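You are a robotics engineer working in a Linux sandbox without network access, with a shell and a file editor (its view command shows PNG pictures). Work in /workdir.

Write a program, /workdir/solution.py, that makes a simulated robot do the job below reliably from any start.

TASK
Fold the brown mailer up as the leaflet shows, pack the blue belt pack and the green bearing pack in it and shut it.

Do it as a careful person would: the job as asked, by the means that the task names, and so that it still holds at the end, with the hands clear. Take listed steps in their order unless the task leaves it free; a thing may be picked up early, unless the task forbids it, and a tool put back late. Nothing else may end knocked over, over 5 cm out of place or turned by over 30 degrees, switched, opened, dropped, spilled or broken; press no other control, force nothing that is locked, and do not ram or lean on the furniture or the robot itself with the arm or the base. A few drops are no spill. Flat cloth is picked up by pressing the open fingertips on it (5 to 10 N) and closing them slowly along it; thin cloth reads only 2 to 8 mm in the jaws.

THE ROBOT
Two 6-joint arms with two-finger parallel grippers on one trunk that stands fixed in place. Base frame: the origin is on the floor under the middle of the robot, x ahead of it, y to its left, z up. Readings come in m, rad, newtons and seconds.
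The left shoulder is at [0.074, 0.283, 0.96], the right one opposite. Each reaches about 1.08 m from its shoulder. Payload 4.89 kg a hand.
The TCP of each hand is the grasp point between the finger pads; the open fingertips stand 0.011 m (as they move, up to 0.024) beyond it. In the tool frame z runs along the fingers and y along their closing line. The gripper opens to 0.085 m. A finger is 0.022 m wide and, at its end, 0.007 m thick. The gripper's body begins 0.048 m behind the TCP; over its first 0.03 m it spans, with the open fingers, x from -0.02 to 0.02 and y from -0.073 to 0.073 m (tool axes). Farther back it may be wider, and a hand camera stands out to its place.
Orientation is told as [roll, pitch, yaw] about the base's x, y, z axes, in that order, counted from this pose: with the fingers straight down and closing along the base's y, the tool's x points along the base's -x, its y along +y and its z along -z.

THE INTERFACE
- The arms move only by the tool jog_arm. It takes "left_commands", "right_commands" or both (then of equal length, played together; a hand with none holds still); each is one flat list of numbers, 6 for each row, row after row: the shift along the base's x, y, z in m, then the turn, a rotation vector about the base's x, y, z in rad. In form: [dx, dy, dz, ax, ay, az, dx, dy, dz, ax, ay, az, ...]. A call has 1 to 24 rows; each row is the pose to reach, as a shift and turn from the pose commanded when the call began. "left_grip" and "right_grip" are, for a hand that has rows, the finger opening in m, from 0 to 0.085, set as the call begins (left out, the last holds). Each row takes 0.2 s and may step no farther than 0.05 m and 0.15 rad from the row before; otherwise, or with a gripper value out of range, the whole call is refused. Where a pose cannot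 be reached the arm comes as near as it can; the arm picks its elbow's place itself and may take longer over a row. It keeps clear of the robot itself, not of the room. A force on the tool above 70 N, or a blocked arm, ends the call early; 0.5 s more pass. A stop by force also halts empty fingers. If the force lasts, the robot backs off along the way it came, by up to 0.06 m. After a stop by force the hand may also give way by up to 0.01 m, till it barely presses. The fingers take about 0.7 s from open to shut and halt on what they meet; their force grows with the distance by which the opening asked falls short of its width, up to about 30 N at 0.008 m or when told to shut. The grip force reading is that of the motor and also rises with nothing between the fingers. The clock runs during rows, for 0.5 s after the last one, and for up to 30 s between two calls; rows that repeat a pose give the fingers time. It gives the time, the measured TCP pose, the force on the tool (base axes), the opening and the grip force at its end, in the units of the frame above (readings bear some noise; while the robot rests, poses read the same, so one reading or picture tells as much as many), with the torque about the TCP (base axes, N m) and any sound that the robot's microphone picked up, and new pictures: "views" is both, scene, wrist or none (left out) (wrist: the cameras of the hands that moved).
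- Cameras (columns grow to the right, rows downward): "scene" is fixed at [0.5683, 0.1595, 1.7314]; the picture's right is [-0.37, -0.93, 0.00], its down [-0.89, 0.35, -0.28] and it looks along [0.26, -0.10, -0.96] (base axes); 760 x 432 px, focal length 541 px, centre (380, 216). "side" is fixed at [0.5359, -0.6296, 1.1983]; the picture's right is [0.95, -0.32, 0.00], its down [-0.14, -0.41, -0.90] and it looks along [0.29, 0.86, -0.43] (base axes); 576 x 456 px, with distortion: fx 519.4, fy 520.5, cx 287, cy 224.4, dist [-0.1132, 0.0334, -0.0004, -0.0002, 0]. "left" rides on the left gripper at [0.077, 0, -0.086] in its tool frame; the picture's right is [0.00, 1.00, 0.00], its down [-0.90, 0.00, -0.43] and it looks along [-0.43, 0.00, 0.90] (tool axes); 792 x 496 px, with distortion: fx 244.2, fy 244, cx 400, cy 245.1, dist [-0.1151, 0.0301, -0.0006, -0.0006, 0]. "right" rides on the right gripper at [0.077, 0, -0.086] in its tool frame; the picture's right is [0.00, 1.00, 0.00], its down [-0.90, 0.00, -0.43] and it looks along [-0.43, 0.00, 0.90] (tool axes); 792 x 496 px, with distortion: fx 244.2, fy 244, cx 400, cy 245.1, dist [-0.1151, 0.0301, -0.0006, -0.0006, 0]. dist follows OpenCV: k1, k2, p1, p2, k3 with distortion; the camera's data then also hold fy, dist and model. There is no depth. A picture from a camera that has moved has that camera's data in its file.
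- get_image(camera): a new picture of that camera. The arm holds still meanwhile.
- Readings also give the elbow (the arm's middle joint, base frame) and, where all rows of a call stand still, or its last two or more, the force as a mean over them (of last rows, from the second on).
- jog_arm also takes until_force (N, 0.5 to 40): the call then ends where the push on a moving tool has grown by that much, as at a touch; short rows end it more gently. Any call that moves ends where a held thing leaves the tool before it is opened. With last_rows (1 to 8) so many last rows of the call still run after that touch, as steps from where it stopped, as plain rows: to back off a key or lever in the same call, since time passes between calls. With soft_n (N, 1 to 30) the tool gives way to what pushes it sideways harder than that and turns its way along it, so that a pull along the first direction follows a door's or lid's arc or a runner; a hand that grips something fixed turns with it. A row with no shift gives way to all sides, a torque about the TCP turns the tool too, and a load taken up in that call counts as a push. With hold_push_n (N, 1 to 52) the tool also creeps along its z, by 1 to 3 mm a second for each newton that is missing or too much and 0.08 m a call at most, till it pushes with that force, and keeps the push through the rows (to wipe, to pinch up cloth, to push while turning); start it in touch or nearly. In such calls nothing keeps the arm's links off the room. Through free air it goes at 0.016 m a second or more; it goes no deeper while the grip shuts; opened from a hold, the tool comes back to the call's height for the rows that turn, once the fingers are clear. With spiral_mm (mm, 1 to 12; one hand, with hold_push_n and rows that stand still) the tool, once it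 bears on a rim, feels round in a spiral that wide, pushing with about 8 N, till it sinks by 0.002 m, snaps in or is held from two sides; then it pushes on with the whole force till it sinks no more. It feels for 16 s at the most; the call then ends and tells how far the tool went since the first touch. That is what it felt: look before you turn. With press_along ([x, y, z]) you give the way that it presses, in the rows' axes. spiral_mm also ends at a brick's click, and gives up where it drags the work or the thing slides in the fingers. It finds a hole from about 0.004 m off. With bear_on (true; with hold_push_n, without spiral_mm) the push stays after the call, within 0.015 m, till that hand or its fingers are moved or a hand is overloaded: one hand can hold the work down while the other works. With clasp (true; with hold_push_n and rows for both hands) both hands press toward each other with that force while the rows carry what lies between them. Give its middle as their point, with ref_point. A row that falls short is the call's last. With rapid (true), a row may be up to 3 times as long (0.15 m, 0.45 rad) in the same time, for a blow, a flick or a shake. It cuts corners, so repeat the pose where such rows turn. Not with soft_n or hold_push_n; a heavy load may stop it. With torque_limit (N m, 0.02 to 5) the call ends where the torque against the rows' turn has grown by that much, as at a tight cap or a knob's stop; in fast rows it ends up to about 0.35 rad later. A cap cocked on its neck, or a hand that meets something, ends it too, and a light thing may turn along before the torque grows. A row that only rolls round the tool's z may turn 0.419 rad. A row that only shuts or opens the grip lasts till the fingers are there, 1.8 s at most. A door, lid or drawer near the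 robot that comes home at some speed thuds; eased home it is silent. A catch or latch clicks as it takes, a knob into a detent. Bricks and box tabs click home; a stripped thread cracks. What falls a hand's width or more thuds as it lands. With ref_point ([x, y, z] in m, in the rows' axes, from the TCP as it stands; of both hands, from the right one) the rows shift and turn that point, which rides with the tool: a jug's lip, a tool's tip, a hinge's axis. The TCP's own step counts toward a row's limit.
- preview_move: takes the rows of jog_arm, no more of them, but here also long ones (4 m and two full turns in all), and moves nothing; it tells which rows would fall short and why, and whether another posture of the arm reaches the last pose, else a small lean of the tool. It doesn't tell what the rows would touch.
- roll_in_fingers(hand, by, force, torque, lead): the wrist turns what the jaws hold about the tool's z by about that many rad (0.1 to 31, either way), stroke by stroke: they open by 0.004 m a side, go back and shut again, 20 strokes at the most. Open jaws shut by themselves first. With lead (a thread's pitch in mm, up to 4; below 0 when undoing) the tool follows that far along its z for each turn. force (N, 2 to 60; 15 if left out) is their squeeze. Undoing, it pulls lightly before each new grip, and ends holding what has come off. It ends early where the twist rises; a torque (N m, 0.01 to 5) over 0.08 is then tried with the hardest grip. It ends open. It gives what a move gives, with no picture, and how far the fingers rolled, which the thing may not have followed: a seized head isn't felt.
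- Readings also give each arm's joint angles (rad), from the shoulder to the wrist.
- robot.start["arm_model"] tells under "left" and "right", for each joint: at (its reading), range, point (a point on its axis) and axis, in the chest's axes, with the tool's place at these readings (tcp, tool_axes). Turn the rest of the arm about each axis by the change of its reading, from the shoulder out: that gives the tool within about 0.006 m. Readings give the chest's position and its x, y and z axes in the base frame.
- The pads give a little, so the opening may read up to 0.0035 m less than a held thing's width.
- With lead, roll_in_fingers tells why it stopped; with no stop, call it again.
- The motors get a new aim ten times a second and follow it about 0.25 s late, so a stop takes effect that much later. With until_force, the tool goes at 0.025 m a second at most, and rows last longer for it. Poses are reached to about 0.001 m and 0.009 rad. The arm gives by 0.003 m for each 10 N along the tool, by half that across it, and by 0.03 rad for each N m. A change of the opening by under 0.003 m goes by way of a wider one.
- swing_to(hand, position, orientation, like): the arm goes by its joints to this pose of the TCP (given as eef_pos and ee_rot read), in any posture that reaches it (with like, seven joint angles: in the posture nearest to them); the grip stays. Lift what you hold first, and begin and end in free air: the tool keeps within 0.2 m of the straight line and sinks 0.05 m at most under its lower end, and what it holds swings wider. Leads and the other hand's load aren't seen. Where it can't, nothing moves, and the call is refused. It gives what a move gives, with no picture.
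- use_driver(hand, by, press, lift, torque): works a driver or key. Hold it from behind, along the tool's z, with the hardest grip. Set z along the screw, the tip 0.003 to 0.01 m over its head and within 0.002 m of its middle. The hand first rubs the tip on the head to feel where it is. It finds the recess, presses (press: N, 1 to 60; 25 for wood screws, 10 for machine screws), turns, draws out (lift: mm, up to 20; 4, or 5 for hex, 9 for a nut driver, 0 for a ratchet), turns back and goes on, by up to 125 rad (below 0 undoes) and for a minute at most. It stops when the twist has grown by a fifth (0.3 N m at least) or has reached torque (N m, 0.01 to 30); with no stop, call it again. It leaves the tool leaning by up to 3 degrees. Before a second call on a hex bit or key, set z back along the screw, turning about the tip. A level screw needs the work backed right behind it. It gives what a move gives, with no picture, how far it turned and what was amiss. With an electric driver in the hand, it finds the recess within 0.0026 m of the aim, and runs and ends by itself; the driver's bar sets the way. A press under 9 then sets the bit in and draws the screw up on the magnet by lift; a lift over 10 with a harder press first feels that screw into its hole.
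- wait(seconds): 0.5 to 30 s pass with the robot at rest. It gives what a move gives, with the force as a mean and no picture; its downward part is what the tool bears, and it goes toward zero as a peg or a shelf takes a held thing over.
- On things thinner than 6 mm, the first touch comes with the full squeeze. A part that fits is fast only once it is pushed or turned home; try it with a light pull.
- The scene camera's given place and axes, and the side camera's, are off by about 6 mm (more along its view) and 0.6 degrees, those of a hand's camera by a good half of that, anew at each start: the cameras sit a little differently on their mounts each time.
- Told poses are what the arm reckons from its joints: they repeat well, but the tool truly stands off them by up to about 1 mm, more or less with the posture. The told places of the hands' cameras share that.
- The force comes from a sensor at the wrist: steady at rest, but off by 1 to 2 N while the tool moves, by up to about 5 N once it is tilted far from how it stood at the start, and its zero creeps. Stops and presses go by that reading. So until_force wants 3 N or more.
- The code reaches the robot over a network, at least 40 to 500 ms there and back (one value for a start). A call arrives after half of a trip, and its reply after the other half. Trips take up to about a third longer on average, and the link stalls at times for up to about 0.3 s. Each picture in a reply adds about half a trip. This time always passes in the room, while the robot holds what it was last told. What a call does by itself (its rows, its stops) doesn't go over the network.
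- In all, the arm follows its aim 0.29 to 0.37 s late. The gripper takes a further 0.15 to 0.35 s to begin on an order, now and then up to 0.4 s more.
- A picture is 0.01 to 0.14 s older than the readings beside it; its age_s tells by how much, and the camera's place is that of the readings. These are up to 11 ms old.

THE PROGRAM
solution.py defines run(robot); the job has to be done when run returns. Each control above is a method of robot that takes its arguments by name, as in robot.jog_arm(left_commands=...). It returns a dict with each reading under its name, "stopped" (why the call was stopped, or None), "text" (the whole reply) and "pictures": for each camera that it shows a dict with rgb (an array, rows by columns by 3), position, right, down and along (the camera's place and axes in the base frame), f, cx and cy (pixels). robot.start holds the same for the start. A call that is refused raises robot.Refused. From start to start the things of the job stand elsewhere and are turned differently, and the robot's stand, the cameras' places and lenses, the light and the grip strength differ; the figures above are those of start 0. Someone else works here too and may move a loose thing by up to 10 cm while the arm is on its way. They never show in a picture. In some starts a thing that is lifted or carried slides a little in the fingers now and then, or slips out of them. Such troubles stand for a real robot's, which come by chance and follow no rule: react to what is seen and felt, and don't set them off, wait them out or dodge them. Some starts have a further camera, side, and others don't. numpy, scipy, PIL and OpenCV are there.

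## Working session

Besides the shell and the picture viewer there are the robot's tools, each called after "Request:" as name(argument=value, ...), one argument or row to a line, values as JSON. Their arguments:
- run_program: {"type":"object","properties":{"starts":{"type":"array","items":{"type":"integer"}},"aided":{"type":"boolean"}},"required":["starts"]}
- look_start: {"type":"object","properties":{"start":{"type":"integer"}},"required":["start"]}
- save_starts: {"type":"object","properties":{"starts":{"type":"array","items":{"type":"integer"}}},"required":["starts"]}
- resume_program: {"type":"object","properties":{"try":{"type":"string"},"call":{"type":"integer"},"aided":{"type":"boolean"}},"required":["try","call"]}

Start 0 reads:
time_s: 0.0
left_eef_pos: [0.6706, 0.3468, 1.0126]
left_ee_rot: [0.0, 0.0, 0.0]
left_force: [0.0, 0.0, 0.0]
left_ft_torque: [0.0, 0.0, 0.0]
left_grip_width: 0.0851
left_grip_force: 0.0
left_joint angles: [-0.101, 0.297, 0.0, 1.564, 1.861, 1.571, -0.101]
left_elbow: [0.1852, 0.4251, 1.3658]
right_eef_pos: [0.5514, -0.1001, 1.0637]
right_ee_rot: [0.002, 0.0, -0.002]
right_force: [0.0, 0.0, 0.0]
right_ft_torque: [0.0, 0.0, 0.0]
right_grip_width: 0.0851
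right_grip_force: 0.0
right_joint angles: [0.346, 0.202, 0.0, 1.55, 1.752, 1.571, 0.347]
right_elbow: [0.1381, -0.3849, 1.376]
chest position: [-0.0, -0.0002, 0.9602]
chest axes: [[1.0, -0.0004, 0.0], [0.0004, 1.0, 0.0], [0.0, 0.0, 1.0]]
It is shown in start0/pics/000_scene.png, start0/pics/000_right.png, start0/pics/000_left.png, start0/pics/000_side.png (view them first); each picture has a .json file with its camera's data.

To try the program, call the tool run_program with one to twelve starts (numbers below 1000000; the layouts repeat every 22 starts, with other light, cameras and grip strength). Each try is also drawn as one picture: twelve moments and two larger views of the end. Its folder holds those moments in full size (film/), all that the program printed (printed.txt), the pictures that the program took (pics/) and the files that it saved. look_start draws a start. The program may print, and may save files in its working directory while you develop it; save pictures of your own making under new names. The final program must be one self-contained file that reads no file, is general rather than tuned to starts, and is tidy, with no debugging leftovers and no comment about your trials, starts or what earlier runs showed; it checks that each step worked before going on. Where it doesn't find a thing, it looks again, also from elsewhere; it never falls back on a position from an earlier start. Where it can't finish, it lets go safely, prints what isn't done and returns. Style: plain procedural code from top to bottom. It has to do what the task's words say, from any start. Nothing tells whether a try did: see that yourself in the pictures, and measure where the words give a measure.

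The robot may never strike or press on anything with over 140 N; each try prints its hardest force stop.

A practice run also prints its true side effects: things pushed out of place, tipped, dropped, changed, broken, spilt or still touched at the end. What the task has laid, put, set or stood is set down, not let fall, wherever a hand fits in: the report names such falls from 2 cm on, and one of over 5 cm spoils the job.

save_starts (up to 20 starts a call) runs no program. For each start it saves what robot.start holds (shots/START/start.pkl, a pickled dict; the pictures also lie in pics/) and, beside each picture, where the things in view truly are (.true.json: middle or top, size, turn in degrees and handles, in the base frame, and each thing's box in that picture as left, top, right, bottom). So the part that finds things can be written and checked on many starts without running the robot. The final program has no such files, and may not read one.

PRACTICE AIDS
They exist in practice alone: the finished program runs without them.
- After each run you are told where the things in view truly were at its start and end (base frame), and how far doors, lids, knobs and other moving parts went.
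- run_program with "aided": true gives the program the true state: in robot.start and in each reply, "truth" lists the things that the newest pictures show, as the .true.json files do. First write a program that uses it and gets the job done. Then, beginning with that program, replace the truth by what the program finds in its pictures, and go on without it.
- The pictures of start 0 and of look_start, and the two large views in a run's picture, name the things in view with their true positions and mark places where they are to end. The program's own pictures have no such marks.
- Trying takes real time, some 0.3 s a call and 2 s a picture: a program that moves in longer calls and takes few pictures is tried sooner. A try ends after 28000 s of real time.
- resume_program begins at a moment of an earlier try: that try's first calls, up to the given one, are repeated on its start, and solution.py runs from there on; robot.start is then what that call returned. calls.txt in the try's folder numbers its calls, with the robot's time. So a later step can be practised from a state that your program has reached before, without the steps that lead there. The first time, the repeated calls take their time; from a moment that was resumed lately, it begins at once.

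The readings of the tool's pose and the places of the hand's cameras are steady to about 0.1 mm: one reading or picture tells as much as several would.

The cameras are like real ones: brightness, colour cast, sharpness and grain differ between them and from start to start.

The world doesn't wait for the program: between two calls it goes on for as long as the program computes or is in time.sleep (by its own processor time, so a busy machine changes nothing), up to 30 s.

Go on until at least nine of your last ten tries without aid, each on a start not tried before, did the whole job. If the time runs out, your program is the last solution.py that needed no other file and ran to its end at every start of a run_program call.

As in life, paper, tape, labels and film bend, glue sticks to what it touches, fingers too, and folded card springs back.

```bash
cd /workdir; ls -laR . | head -60; nproc; free -g; python3 -c "import numpy, scipy, cv2, PIL; print(numpy.__version__, scipy.__version__, cv2.__version__)"; cat start0/pics/*.json
```

```text
.:
total 16
drwxr-xr-x  4 agent agent 4096 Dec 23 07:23 .
drwxr-xr-x 22 root  root  4096 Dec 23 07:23 ..
drwxr-xr-x  2 agent agent 4096 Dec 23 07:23 pics
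drwxr-xr-x  3 agent agent 4096 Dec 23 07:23 start0

./pics:
total 8
drwxr-xr-x 2 agent agent 4096 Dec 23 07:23 .
drwxr-xr-x 4 agent agent 4096 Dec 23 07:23 ..

./start0:
total 12
drwxr-xr-x 3 agent agent 4096 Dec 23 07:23 .
drwxr-xr-x 4 agent agent 4096 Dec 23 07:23 ..
drwxr-xr-x 2 agent agent 4096 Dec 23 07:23 pics

./start0/pics:
total 1872
drwxr-xr-x 2 agent agent   4096 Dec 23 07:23 .
drwxr-xr-x 3 agent agent   4096 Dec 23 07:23 ..
-rw-r--r-- 1 agent agent    272 Jan  1  1970 000_left.json
-rw-r--r-- 1 agent agent 500085 Jan  1  1970 000_left.png
-rw-r--r-- 1 agent agent    276 Jan  1  1970 000_right.json
-rw-r--r-- 1 agent agent 509778 Jan  1  1970 000_right.png
-rw-r--r-- 1 agent agent    198 Jan  1  1970 000_scene.json
-rw-r--r-- 1 agent agent 471697 Jan  1  1970 000_scene.png
-rw-r--r-- 1 agent agent    279 Jan  1  1970 000_side.json
-rw-r--r-- 1 agent agent 397473 Jan  1  1970 000_side.png
2
               total        used        free      shared  buff/cache   available
Mem:               3           0           3           0           0           3
Swap:              0           0           0
2.3.5 1.16.1 4.12.0
{"position": [0.5935, 0.3455, 1.0994], "right": [-0.0, 1.0, 0.001], "down": [0.9025, -0.0003, 0.4307], "along": [0.4307, 0.0009, -0.9025], "f": 244.2, "cx": 400.0, "cy": 245.1, "fy": 244.0, "dist": [-0.1151, 0.0301, -0.0006, -0.0006, 0], "model": "radial", "age_s": 0.037}{"position": [0.4736, -0.1019, 1.1507], "right": [0.0004, 1.0, 0.0022], "down": [0.9025, -0.0013, 0.4307], "along": [0.4307, 0.0018, -0.9025], "f": 244.2, "cx": 400.0, "cy": 245.1, "fy": 244.0, "dist": [-0.1151, 0.0301, -0.0006, -0.0006, 0], "model": "radial", "age_s": 0.026}{"position": [0.5683, 0.1595, 1.7314], "right": [-0.3679, -0.9299, 0.0], "down": [-0.8922, 0.353, -0.2817], "along":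 [0.2619, -0.1036, -0.9595], "f": 541.0, "cx": 380.0, "cy": 216.0, "age_s": 0.086}{"position": [0.5359, -0.6296, 1.1983], "right": [0.9468, -0.3217, 0.0], "down": [-0.1381, -0.4063, -0.9032], "along": [0.2906, 0.8552, -0.4292], "f": 519.4, "cx": 287.0, "cy": 224.4, "fy": 520.5, "dist": [-0.1132, 0.0334, -0.0004, -0.0002, 0], "model": "radial", "age_s": 0.071}
```

View /workdir/start0/pics/000_scene.png

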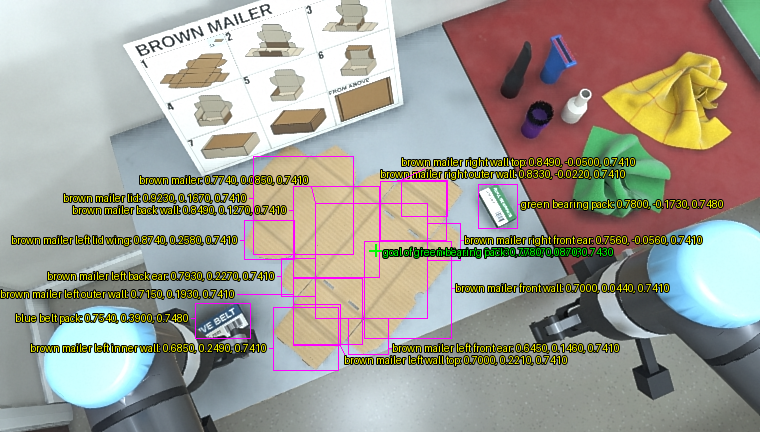

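View /workdir/start0/pics/000_right.png

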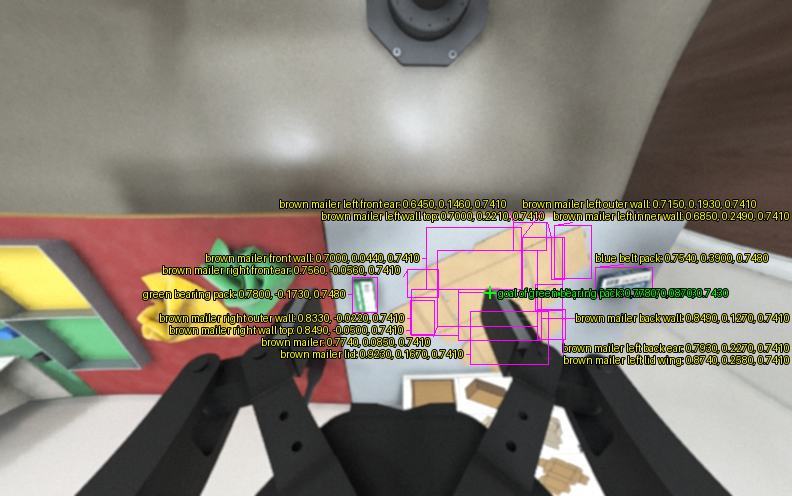

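View /workdir/start0/pics/000_left.png

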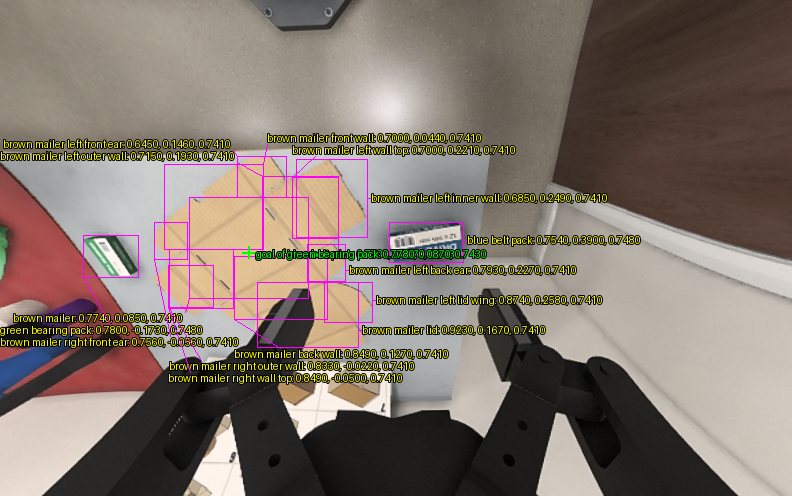

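View /workdir/start0/pics/000_side.png

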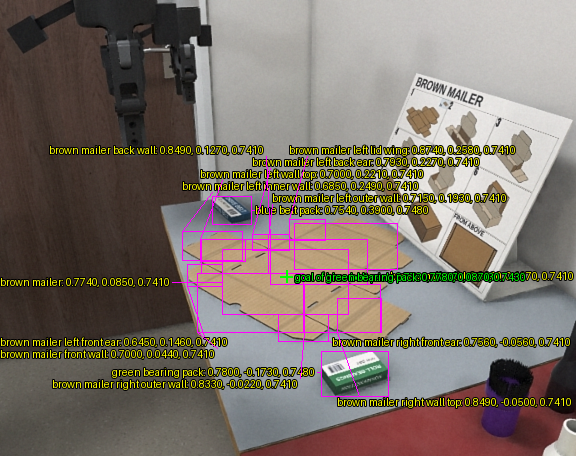

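Request:
save_starts(
  starts=[0,1,2,3,4,5,6,7,8,9,10,11,12,13,14,15,16,17,18,19],
)

```text
shots/0: start.pkl, pics/000_scene.true.json, pics/000_right.true.json, pics/000_left.true.json, pics/000_side.true.json
shots/1: start.pkl, pics/000_scene.true.json, pics/000_right.true.json, pics/000_left.true.json, pics/000_side.true.json
shots/2: start.pkl, pics/000_scene.true.json, pics/000_right.true.json, pics/000_left.true.json, pics/000_side.true.json
shots/3: start.pkl, pics/000_scene.true.json, pics/000_right.true.json, pics/000_left.true.json, pics/000_side.true.json
shots/4: start.pkl, pics/000_scene.true.json, pics/000_right.true.json, pics/000_left.true.json, pics/000_side.true.json
shots/5: start.pkl, pics/000_scene.true.json, pics/000_right.true.json, pics/000_left.true.json, pics/000_side.true.json
shots/6: start.pkl, pics/000_scene.true.json, pics/000_right.true.json, pics/000_left.true.json, pics/000_side.true.json
shots/7: start.pkl, pics/000_scene.true.json, pics/000_right.true.json, pics/000_left.true.json, pics/000_side.true.json
shots/8: start.pkl, pics/000_scene.true.json, pics/000_right.true.json, pics/000_left.true.json, pics/000_side.true.json
shots/9: start.pkl, pics/000_scene.true.json, pics/000_right.true.json, pics/000_left.true.json, pics/000_side.true.json
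shots/10: start.pkl, pics/000_scene.true.json, pics/000_right.true.json, pics/000_left.true.json, pics/000_side.true.json
shots/11: start.pkl, pics/000_scene.true.json, pics/000_right.true.json, pics/000_left.true.json, pics/000_side.true.json
shots/12: start.pkl, pics/000_scene.true.json, pics/000_right.true.json, pics/000_left.true.json, pics/000_side.true.json
shots/13: start.pkl, pics/000_scene.true.json, pics/000_right.true.json, pics/000_left.true.json, pics/000_side.true.json
shots/14: start.pkl, pics/000_scene.true.json, pics/000_right.true.json, pics/000_left.true.json, pics/000_side.true.json
shots/15: start.pkl, pics/000_scene.true.json, pics/000_right.true.json, pics/000_left.true.json, pics/000_side.true.json
shots/16: start.pkl, pics/000_scene.true.json, pics/000_right.true.json, pics/000_left.true.json, pics/000_side.true.json
shots/17: start.pkl, pics/000_scene.true.json, pics/000_right.true.json, pics/000_left.true.json, pics/000_side.true.json
shots/18: start.pkl, pics/000_scene.true.json, pics/000_right.true.json, pics/000_left.true.json, pics/000_side.true.json
shots/19: start.pkl, pics/000_scene.true.json, pics/000_right.true.json, pics/000_left.true.json, pics/000_side.true.json
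```

Request:
save_starts(
  starts=[20,21,22,23],
)

```text
shots/20: start.pkl, pics/000_scene.true.json, pics/000_right.true.json, pics/000_left.true.json, pics/000_side.true.json
shots/21: start.pkl, pics/000_scene.true.json, pics/000_right.true.json, pics/000_left.true.json, pics/000_side.true.json
shots/22: start.pkl, pics/000_scene.true.json, pics/000_right.true.json, pics/000_left.true.json, pics/000_side.true.json
shots/23: start.pkl, pics/000_scene.true.json, pics/000_right.true.json, pics/000_left.true.json, pics/000_side.true.json
```

```bash
cd /workdir; ls shots/0 shots/0/pics; cat shots/0/pics/000_scene.true.json; python3 -c "
import pickle
d=pickle.load(open('shots/0/start.pkl','rb'))
for k,v in d.items():
    if k!='pictures': print(k, v)
print({k:list(v.keys()) for k,v in d['pictures'].items()})
"
```

```text
shots/0:
pics
start.pkl

shots/0/pics:
000_left.json
000_left.png
000_left.true.json
000_right.json
000_right.png
000_right.true.json
000_scene.json
000_scene.png
000_scene.true.json
000_side.json
000_side.png
000_side.true.json
{"time_s": 0.0, "things": [{"name": "brown mailer", "centre": [0.774, 0.085, 0.741], "size": [0.186, 0.113, 0.003], "yaw": -61.0, "tilt": 0, "foot_top_z": [0.74, 0.743], "box": [315, 203, 427, 318]}, {"name": "blue belt pack", "centre": [0.754, 0.39, 0.748], "size": [0.11, 0.045, 0.016], "yaw": -80.0, "tilt": 0, "foot_top_z": [0.74, 0.756], "box": [195, 303, 250, 338]}, {"name": "brown mailer inside", "top": [0.778, 0.087, 0.743], "size": [0.142, 0.086], "yaw": -61.0}, {"name": "green bearing pack", "centre": [0.78, -0.173, 0.748], "size": [0.075, 0.04, 0.016], "yaw": -176.0, "tilt": 0, "foot_top_z": [0.74, 0.756], "box": [478, 184, 517, 228]}, {"name": "brown mailer left inner wall", "centre": [0.685, 0.249, 0.741], "handles":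 [[0.675, 0.267, 0.741]], "moves": "turns", "axis": [0.88, 0.48, 0.0], "pivot": [0.698, 0.224, 0.741], "now": 0.0, "shut_open": [90.0, 0.0], "box": [273, 307, 338, 370]}, {"name": "brown mailer left wall top", "centre": [0.7, 0.221, 0.741], "moves": "turns", "axis": [0.88, 0.48, 0.0], "pivot": [0.702, 0.218, 0.741], "now": 0.0, "shut_open": [90.0, 0.0], "box": [293, 304, 340, 345]}, {"name": "brown mailer left outer wall", "centre": [0.715, 0.193, 0.741], "moves": "turns", "axis": [0.88, 0.48, 0.0], "pivot": [0.729, 0.167, 0.741], "now": -0.0, "shut_open": [90.0, 0.0], "box": [293, 278, 362, 344]}, {"name": "brown mailer left back ear", "centre": [0.793, 0.227, 0.741], "handles": [[0.78, 0.242, 0.741]], "moves": "turns", "axis": [0.88, 0.48, 0.0], "pivot": [0.807, 0.206, 0.741], "now": 0.0, "shut_open": [90.0, 0.0], "box": [281, 258, 315, 296]}, {"name": "brown mailer left front ear", "centre": [0.645, 0.146, 0.741], "handles": [[0.639, 0.165, 0.741]], "moves": "turns", "axis": [0.88, 0.48, 0.0], "pivot": [0.655, 0.123, 0.741], "now": -0.0, "shut_open": [90.0, 0.0], "box": [348, 318, 388, 354]}, {"name": "brown mailer left lid wing", "centre": [0.874, 0.258, 0.741], "handles": [[0.875, 0.281, 0.741]], "moves": "turns", "axis": [0.88, 0.48, 0.0], "pivot": [0.882, 0.238, 0.741], "now": 0.0, "shut_open": [90.0, 0.0], "box": [244, 220, 294, 259]}, {"name": "brown mailer front wall", "centre": [0.7, 0.044, 0.741], "moves": "turns", "axis": [-0.48, 0.88, 0.0], "pivot": [0.725, 0.058, 0.741], "now": 0.0, "shut_open": [90.0, 0.0], "box": [364, 241, 451, 338]}, {"name": "brown mailer right front ear", "centre": [0.756, -0.056, 0.741], "handles": [[0.769, -0.071, 0.741]], "moves": "turns", "axis": [-0.88, -0.48, 0.0], "pivot": [0.742, -0.035, 0.741], "now": -0.0, "shut_open": [90.0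, 0.0], "box": [427, 223, 460, 260]}, {"name": "brown mailer back wall", "centre": [0.849, 0.127, 0.741], "moves": "turns", "axis": [0.48, -0.88, 0.0], "pivot": [0.824, 0.113, 0.741], "now": -0.0, "shut_open": [90.0, 0.0], "box": [293, 186, 379, 277]}, {"name": "brown mailer lid", "centre": [0.923, 0.167, 0.741], "moves": "turns", "axis": [0.48, -0.88, 0.0], "pivot": [0.875, 0.14, 0.741], "now": -0.0, "shut_open": [90.0, 0.0], "box": [253, 156, 353, 254]}, {"name": "brown mailer right outer wall", "centre": [0.833, -0.022, 0.741], "moves": "turns", "axis": [-0.88, -0.48, 0.0], "pivot": [0.819, 0.004, 0.741], "now": -0.0, "shut_open": [90.0, 0.0], "box": [380, 181, 446, 240]}, {"name": "brown mailer right wall top", "centre": [0.849, -0.05, 0.741], "moves": "turns", "axis": [-0.88, -0.48, 0.0], "pivot": [0.847, -0.047, 0.741], "now": 0.0, "shut_open": [90.0, 0.0], "box": [401, 180, 447, 216]}]}stopped None
text time_s: 0.0
left_eef_pos: [0.6706, 0.3468, 1.0126]
left_ee_rot: [0.0, 0.0, 0.0]
left_force: [0.0, 0.0, 0.0]
left_ft_torque: [0.0, 0.0, 0.0]
left_grip_width: 0.0851
left_grip_force: 0.0
left_joint angles: [-0.101, 0.297, 0.0, 1.564, 1.861, 1.571, -0.101]
left_elbow: [0.1852, 0.4251, 1.3658]
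right_eef_pos: [0.5514, -0.1001, 1.0637]
right_ee_rot: [0.002, 0.0, -0.002]
right_force: [0.0, 0.0, 0.0]
right_ft_torque: [0.0, 0.0, 0.0]
right_grip_width: 0.0851
right_grip_force: 0.0
right_joint angles: [0.346, 0.202, 0.0, 1.55, 1.752, 1.571, 0.347]
right_elbow: [0.1381, -0.3849, 1.376]
chest position: [-0.0, -0.0002, 0.9602]
chest axes: [[1.0, -0.0004, 0.0], [0.0004, 1.0, 0.0], [0.0, 0.0, 1.0]]
time_s 0.0
left_eef_pos [0.6706, 0.3468, 1.0126]
left_ee_rot [0.0, 0.0, 0.0]
left_force [0.0, 0.0, 0.0]
left_ft_torque [0.0, 0.0, 0.0]
left_grip_width 0.0851
left_grip_force 0.0
left_joint angles [-0.101, 0.297, 0.0, 1.564, 1.861, 1.571, -0.101]
left_elbow [0.1852, 0.4251, 1.3658]
right_eef_pos [0.5514, -0.1001, 1.0637]
right_ee_rot [0.002, 0.0, -0.002]
right_force [0.0, 0.0, 0.0]
right_ft_torque [0.0, 0.0, 0.0]
right_grip_width 0.0851
right_grip_force 0.0
right_joint angles [0.346, 0.202, 0.0, 1.55, 1.752, 1.571, 0.347]
right_elbow [0.1381, -0.3849, 1.376]
chest position [-0.0, -0.0002, 0.9602]
chest axes [[1.0, -0.0004, 0.0], [0.0004, 1.0, 0.0], [0.0, 0.0, 1.0]]
arm_model {'left': {'at': [-0.10071, 0.29671, 0.0, 1.56329, 1.86, 1.57062, -0.10105], 'range': [[-2.96706, 2.96706], [-1.65806, 1.95477], [0.0, 0.0], [0.03491, 2.86234], [-1.15192, 4.76475], [-2.96706, 2.96706], [-3.05433, 3.05433]], 'point': [[0.06, 0.42, 0.0], [0.0739, 0.2827, 0.0], [0.0739, 0.2827, 0.0], [0.1843, 0.4255, 0.4064], [0.5582, 0.4633, 0.2946], [0.5709, 0.337, 0.2946], [0.6704, 0.347, 0.1946]], 'axis': [[0.0, 0.0, -1.0], [-0.1006, 0.9949, 0.0], [0.0, 0.0, 0.0], [-0.1006, 0.9949, 0.0], [0.1006, -0.9949, 0.0], [0.9949, 0.1006, 0.0], [0.0, 0.0001, 1.0]], 'slides': [False, False, False, False, False, False, False], 'tcp': [0.6704, 0.347, 0.0526], 'tool_axes': [[-1.0, 0.0002, 0.0], [0.0002, 1.0, -0.0001], [0.0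, -0.0001, -1.0]]}, 'right': {'at': [0.34627, 0.20159, 0.0, 1.55055, 1.75301, 1.5701, 0.34732], 'range': [[-2.96706, 2.96706], [-1.65806, 1.95477], [0.0, 0.0], [0.03491, 2.86234], [-1.15192, 4.76475], [-2.96706, 2.96706], [-3.05433, 3.05433]], 'point': [[0.06, -0.42, 0.0], [0.0132, -0.2902, 0.0], [0.0132, -0.2902, 0.0], [0.1377, -0.3845, 0.4164], [0.5004, -0.2536, 0.3456], [0.4573, -0.1342, 0.3456], [0.5514, -0.1001, 0.2457]], 'axis': [[0.0, 0.0, 1.0], [-0.3394, 0.9406, 0.0], [0.0, 0.0, 0.0], [-0.3394, 0.9406, 0.0], [0.3394, -0.9406, 0.0], [-0.9406, -0.3394, -0.0008], [0.0005, 0.001, -1.0]], 'slides': [False, False, False, False, False, False, False], 'tcp': [0.5514, -0.1, 0.1037], 'tool_axes': [[-1.0, 0.0009, -0.0005], [0.0009, 1.0, 0.001], [0.0005, 0.001, -1.0]]}}
{'scene': ['position', 'right', 'down', 'along', 'f', 'cx', 'cy', 'age_s', 'rgb'], 'right': ['position', 'right', 'down', 'along', 'f', 'cx', 'cy', 'fy', 'dist', 'model', 'age_s', 'rgb'], 'left': ['position', 'right', 'down', 'along', 'f', 'cx', 'cy', 'fy', 'dist', 'model', 'age_s', 'rgb'], 'side': ['position', 'right', 'down', 'along', 'f', 'cx', 'cy', 'fy', 'dist', 'model', 'age_s', 'rgb']}
```

```bash
cd /workdir; mkdir -p w; python3 -c "
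import pickle, json, numpy as np, cv2, os
for s in range(24):
    d=pickle.load(open(f'shots/{s}/start.pkl','rb'))
    T={}
    for c in d['pictures']:
        for t in json.load(open(f'shots/{s}/pics/000_{c}.true.json'))['things']:
            T[t['name']]=t
    m=T['brown mailer']
    print(s, list(d['pictures']), 'M',m['centre'],m['size'],m['yaw'],'in',T.get('brown mailer inside',{}).get('size'), 'L',d['left_eef_pos'],'R',d['right_eef_pos'], d['chest position'])
    for k,t in T.items():
        if not k.startswith('brown mailer'): print('      ',k,t['centre'],t.get('size'),t.get('yaw'))
"
python3 -c "
import cv2, numpy as np
ims=[cv2.imread(f'/workdir/shots/{s}/pics/000_scene.png') for s in range(24)]
print([i.shape for i in ims])
for g in range(4):
    sub=[cv2.resize(i,(760,432)) for i in ims[g*6:g*6+6]]
    cv2.imwrite(f'/workdir/w/sc{g}.png',np.vstack([np.hstack(sub[i*2:i*2+2]) for i in range(3)]))
"
```

```text
0 ['scene', 'right', 'left', 'side'] M [0.774, 0.085, 0.741] [0.186, 0.113, 0.003] -61.0 in [0.142, 0.086] L [0.6706, 0.3468, 1.0126] R [0.5514, -0.1001, 1.0637] [-0.0, -0.0002, 0.9602]
       blue belt pack [0.754, 0.39, 0.748] [0.11, 0.045, 0.016] -80.0
       green bearing pack [0.78, -0.173, 0.748] [0.075, 0.04, 0.016] -176.0
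1 ['scene', 'right', 'left', 'side'] M [0.741, 0.135, 0.741] [0.186, 0.113, 0.003] -93.0 in [0.142, 0.086] L [0.6002, 0.3868, 1.0094] R [0.6679, -0.2275, 1.0641] [0.0001, 0.0001, 0.9601]
       blue belt pack [0.956, 0.346, 0.748] [0.11, 0.045, 0.016] -83.0
       green bearing pack [0.829, -0.112, 0.748] [0.075, 0.04, 0.016] -158.0
       purple dusting nozzle [0.902, -0.355, 0.779] [0.047, 0.047, 0.079] -90.0
       green cloth [0.738, -0.449, 0.755] None None
2 ['scene', 'right', 'left', 'side'] M [0.746, 0.159, 0.741] [0.186, 0.113, 0.003] -106.0 in [0.142, 0.086] L [0.3426, 0.673, 1.0773] R [0.6578, -0.1468, 1.0032] [-0.0001, 0.0, 0.96]
       blue belt pack [0.927, 0.406, 0.748] [0.11, 0.045, 0.016] -30.0
       green bearing pack [0.954, -0.094, 0.748] [0.075, 0.04, 0.016] 153.0
       purple dusting nozzle [0.902, -0.305, 0.779] [0.047, 0.047, 0.079] -90.0
       green cloth [0.738, -0.399, 0.755] None None
       white narrow nozzle [0.902, -0.395, 0.782] [0.038, 0.038, 0.085] -90.0
       black slim nozzle [0.997, -0.305, 0.815] [0.038, 0.038, 0.15] -90.0
3 ['scene', 'right', 'left', 'side'] M [0.745, 0.05, 0.741] [0.186, 0.113, 0.003] -90.0 in [0.142, 0.086] L [0.6978, 0.3902, 1.0177] R [0.6437, -0.2824, 1.0235] [0.0001, 0.0, 0.96]
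       blue belt pack [0.836, 0.354, 0.748] [0.11, 0.045, 0.016] -87.0
       green bearing pack [0.858, -0.163, 0.748] [0.075, 0.04, 0.016] -85.0
       green cloth [0.738, -0.399, 0.755] None None
       purple dusting nozzle [0.902, -0.305, 0.779] [0.047, 0.047, 0.079] -90.0
       white narrow nozzle [0.902, -0.395, 0.782] [0.038, 0.038, 0.085] -90.0
4 ['scene', 'right', 'left', 'side'] M [0.764, 0.074, 0.741] [0.186, 0.113, 0.003] -125.0 in [0.142, 0.086] L [0.7007, 0.3871, 1.0207] R [0.6786, -0.2355, 1.004] [0.0001, -0.0002, 0.9598]
       blue belt pack [0.756, 0.306, 0.748] [0.11, 0.045, 0.016] -144.0
       green bearing pack [0.841, -0.225, 0.748] [0.075, 0.04, 0.016] -141.0
       purple dusting nozzle [0.902, -0.355, 0.779] [0.047, 0.047, 0.079] -90.0
       green cloth [0.738, -0.449, 0.755] None None
5 ['scene', 'right', 'left', 'side'] M [0.722, 0.198, 0.741] [0.186, 0.113, 0.003] -109.0 in [0.142, 0.086] L [0.6568, 0.4663, 0.9789] R [0.5532, -0.6021, 0.9837] [0.0, 0.0001, 0.9602]
       blue belt pack [0.972, 0.399, 0.748] [0.11, 0.045, 0.016] 59.0
       green bearing pack [0.895, -0.048, 0.748] [0.075, 0.04, 0.016] -104.0
       yellow duster [0.854, -0.522, 0.757] None None
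       green cloth [0.738, -0.299, 0.755] None None
6 ['scene', 'right', 'left', 'side'] M [0.778, 0.12, 0.741] [0.186, 0.113, 0.003] -123.0 in [0.142, 0.086] L [0.639, 0.4243, 1.0707] R [0.4179, -0.5712, 0.9799] [0.0, 0.0001, 0.9601]
       blue belt pack [0.935, 0.309, 0.748] [0.11, 0.045, 0.016] -29.0
       green bearing pack [0.941, -0.15, 0.748] [0.075, 0.04, 0.016] 115.0
       green cloth [0.738, -0.449, 0.755] None None
7 ['scene', 'right', 'left', 'side'] M [0.751, 0.106, 0.741] [0.186, 0.113, 0.003] -95.0 in [0.142, 0.086] L [0.5967, 0.3532, 1.0601] R [0.5799, -0.2243, 1.015] [0.0001, 0.0001, 0.9601]
       blue belt pack [0.933, 0.372, 0.748] [0.11, 0.045, 0.016] -41.0
       green bearing pack [0.914, -0.151, 0.748] [0.075, 0.04, 0.016] 3.0
       green cloth [0.738, -0.399, 0.755] None None
       purple dusting nozzle [0.902, -0.305, 0.779] [0.047, 0.047, 0.079] -90.0
8 ['scene', 'right', 'left', 'side'] M [0.727, 0.124, 0.741] [0.186, 0.113, 0.003] -66.0 in [0.142, 0.086] L [0.5206, 0.3468, 1.0723] R [0.5499, -0.1089, 1.0355] [0.0, 0.0, 0.96]
       blue belt pack [0.843, 0.401, 0.748] [0.11, 0.045, 0.016] 65.0
       green bearing pack [0.976, 0.019, 0.748] [0.075, 0.04, 0.016] -65.0
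       green cloth [0.738, -0.349, 0.755] None None
9 ['scene', 'right', 'left', 'side'] M [0.621, 0.149, 0.741] [0.186, 0.113, 0.003] 31.0 in [0.142, 0.086] L [0.4227, 0.438, 0.996] R [0.5603, 0.0025, 1.0341] [-0.0002, 0.0002, 0.9601]
       blue belt pack [0.287, 0.276, 0.748] [0.11, 0.045, 0.016] -105.0
       green bearing pack [0.871, 0.414, 0.748] [0.075, 0.04, 0.016] -163.0
       mailer leaflet [0.58, 0.52, 0.883] [0.42, 0.15, 0.285] 0.0
10 ['scene', 'right', 'left', 'side'] M [0.734, 0.095, 0.741] [0.186, 0.113, 0.003] -89.0 in [0.142, 0.086] L [0.6016, 0.3493, 1.0069] R [0.5776, -0.1615, 0.9801] [-0.0, -0.0, 0.9601]
       blue belt pack [0.884, 0.345, 0.748] [0.11, 0.045, 0.016] -12.0
       green bearing pack [0.975, -0.192, 0.748] [0.075, 0.04, 0.016] 111.0
       green cloth [0.738, -0.449, 0.755] None None
11 ['scene', 'right', 'left', 'side'] M [0.759, 0.139, 0.741] [0.186, 0.113, 0.003] -90.0 in [0.142, 0.086] L [0.4951, 0.3361, 1.0241] R [0.5461, -0.1267, 0.9746] [0.0001, 0.0002, 0.9599]
       blue belt pack [0.844, 0.421, 0.748] [0.11, 0.045, 0.016] -76.0
       green bearing pack [0.917, -0.093, 0.748] [0.075, 0.04, 0.016] -117.0
       green cloth [0.738, -0.349, 0.755] None None
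       purple dusting nozzle [0.902, -0.255, 0.779] [0.047, 0.047, 0.079] -90.0
12 ['scene', 'right', 'left', 'side'] M [0.603, 0.123, 0.741] [0.186, 0.113, 0.003] -2.0 in [0.142, 0.086] L [0.4418, 0.3445, 1.0156] R [0.5551, -0.0765, 1.0226] [-0.0, 0.0001, 0.9599]
       blue belt pack [0.333, 0.224, 0.748] [0.11, 0.045, 0.016] 170.0
       green bearing pack [0.798, 0.315, 0.748] [0.075, 0.04, 0.016] -20.0
       mailer leaflet [0.58, 0.52, 0.883] [0.42, 0.15, 0.285] 0.0
13 ['scene', 'right', 'left', 'side'] M [0.749, 0.162, 0.741] [0.186, 0.113, 0.003] -101.0 in [0.142, 0.086] L [0.7074, 0.3687, 0.9773] R [0.5496, -0.1095, 1.0229] [-0.0001, 0.0, 0.9598]
       blue belt pack [0.938, 0.381, 0.748] [0.11, 0.045, 0.016] 65.0
       green bearing pack [0.956, -0.12, 0.748] [0.075, 0.04, 0.016] -61.0
14 ['scene', 'right', 'left', 'side'] M [0.762, 0.108, 0.741] [0.186, 0.113, 0.003] -111.0 in [0.142, 0.086] L [0.6782, 0.4201, 1.0577] R [0.5426, -0.1409, 1.0422] [0.0, 0.0001, 0.9601]
       blue belt pack [0.878, 0.44, 0.748] [0.11, 0.045, 0.016] 160.0
       green bearing pack [0.803, -0.124, 0.748] [0.075, 0.04, 0.016] 101.0
       green cloth [0.738, -0.349, 0.755] None None
15 ['scene', 'right', 'left', 'side'] M [0.736, 0.165, 0.741] [0.186, 0.113, 0.003] -76.0 in [0.142, 0.086] L [0.6805, 0.4194, 1.0016] R [0.5791, -0.1448, 0.9755] [-0.0001, -0.0, 0.96]
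       blue belt pack [0.887, 0.394, 0.748] [0.11, 0.045, 0.016] 29.0
       green bearing pack [0.974, -0.035, 0.748] [0.075, 0.04, 0.016] 62.0
       green cloth [0.738, -0.349, 0.755] None None
16 ['scene', 'right', 'left', 'side'] M [0.778, 0.233, 0.741] [0.186, 0.113, 0.003] -67.0 in [0.142, 0.086] L [0.4873, 0.3387, 0.9719] R [0.4269, -0.5243, 1.0556] [-0.0002, 0.0, 0.9601]
       blue belt pack [1.033, 0.486, 0.748] [0.11, 0.045, 0.016] -94.0
       green bearing pack [0.973, -0.028, 0.748] [0.075, 0.04, 0.016] -58.0
17 ['scene', 'right', 'left', 'side'] M [0.767, 0.057, 0.741] [0.186, 0.113, 0.003] -119.0 in [0.142, 0.086] L [0.5493, 0.3237, 1.0449] R [0.6365, -0.202, 1.0271] [-0.0001, 0.0001, 0.9602]
       blue belt pack [0.936, 0.29, 0.748] [0.11, 0.045, 0.016] 0.0
       green bearing pack [0.927, -0.266, 0.748] [0.075, 0.04, 0.016] 49.0
       green cloth [0.738, -0.449, 0.755] None None
       purple dusting nozzle [0.902, -0.355, 0.779] [0.047, 0.047, 0.079] -90.0
18 ['scene', 'right', 'left', 'side'] M [0.781, 0.16, 0.741] [0.186, 0.113, 0.003] -71.0 in [0.142, 0.086] L [0.6204, 0.5067, 0.9781] R [0.5471, -0.1227, 1.0226] [0.0, -0.0001, 0.96]
       blue belt pack [0.965, 0.397, 0.748] [0.11, 0.045, 0.016] 168.0
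       green bearing pack [1.032, -0.019, 0.748] [0.075, 0.04, 0.016] -159.0
19 ['scene', 'right', 'left', 'side'] M [0.726, 0.112, 0.741] [0.186, 0.113, 0.003] -103.0 in [0.142, 0.086] L [0.6607, 0.3397, 1.0656] R [0.6233, -0.1785, 0.9937] [-0.0001, 0.0, 0.9601]
       blue belt pack [0.964, 0.332, 0.748] [0.11, 0.045, 0.016] 106.0
       green bearing pack [1.054, -0.146, 0.748] [0.075, 0.04, 0.016] 34.0
       green cloth [0.738, -0.399, 0.755] None None
       purple dusting nozzle [0.902, -0.305, 0.779] [0.047, 0.047, 0.079] -90.0
20 ['scene', 'right', 'left', 'side'] M [0.738, 0.015, 0.741] [0.186, 0.113, 0.003] -100.0 in [0.142, 0.086] L [0.6216, 0.3044, 1.0271] R [0.6444, -0.2027, 1.0447] [-0.0, -0.0002, 0.96]
       blue belt pack [0.929, 0.25, 0.748] [0.11, 0.045, 0.016] -125.0
       green bearing pack [0.819, -0.203, 0.748] [0.075, 0.04, 0.016] -24.0
       green cloth [0.738, -0.449, 0.755] None None
       purple dusting nozzle [0.902, -0.355, 0.779] [0.047, 0.047, 0.079] -90.0
21 ['scene', 'right', 'left', 'side'] M [0.759, 0.257, 0.741] [0.186, 0.113, 0.003] -90.0 in [0.142, 0.086] L [0.5922, 0.394, 1.0093] R [0.5589, -0.039, 1.0696] [0.0, 0.0001, 0.9599]
       blue belt pack [0.952, 0.445, 0.748] [0.11, 0.045, 0.016] -14.0
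       green bearing pack [0.973, -0.041, 0.748] [0.075, 0.04, 0.016] 135.0
22 ['scene', 'right', 'left', 'side'] M [0.774, 0.085, 0.741] [0.186, 0.113, 0.003] -61.0 in [0.142, 0.086] L [0.5431, 0.3279, 1.0415] R [0.5388, -0.1545, 1.0463] [-0.0002, 0.0, 0.9599]
       blue belt pack [0.754, 0.39, 0.748] [0.11, 0.045, 0.016] -80.0
       green bearing pack [0.78, -0.173, 0.748] [0.075, 0.04, 0.016] -176.0
       green cloth [0.738, -0.399, 0.755] None None
23 ['scene', 'right', 'left', 'side'] M [0.741, 0.135, 0.741] [0.186, 0.113, 0.003] -93.0 in [0.142, 0.086] L [0.612, 0.3107, 0.975] R [0.6553, -0.1304, 0.989] [0.0001, -0.0001, 0.96]
       blue belt pack [0.956, 0.346, 0.748] [0.11, 0.045, 0.016] -83.0
       green bearing pack [0.829, -0.112, 0.748] [0.075, 0.04, 0.016] -158.0
[(432, 760, 3), (432, 760, 3), (432, 760, 3), (432, 760, 3), (432, 760, 3), (432, 760, 3), (432, 760, 3), (432, 760, 3), (432, 760, 3), (432, 760, 3), (432, 760, 3), (432, 760, 3), (432, 760, 3), (432, 760, 3), (432, 760, 3), (432, 760, 3), (432, 760, 3), (432, 760, 3), (432, 760, 3), (432, 760, 3), (432, 760, 3), (432, 760, 3), (432, 760, 3), (432, 760, 3)]
```

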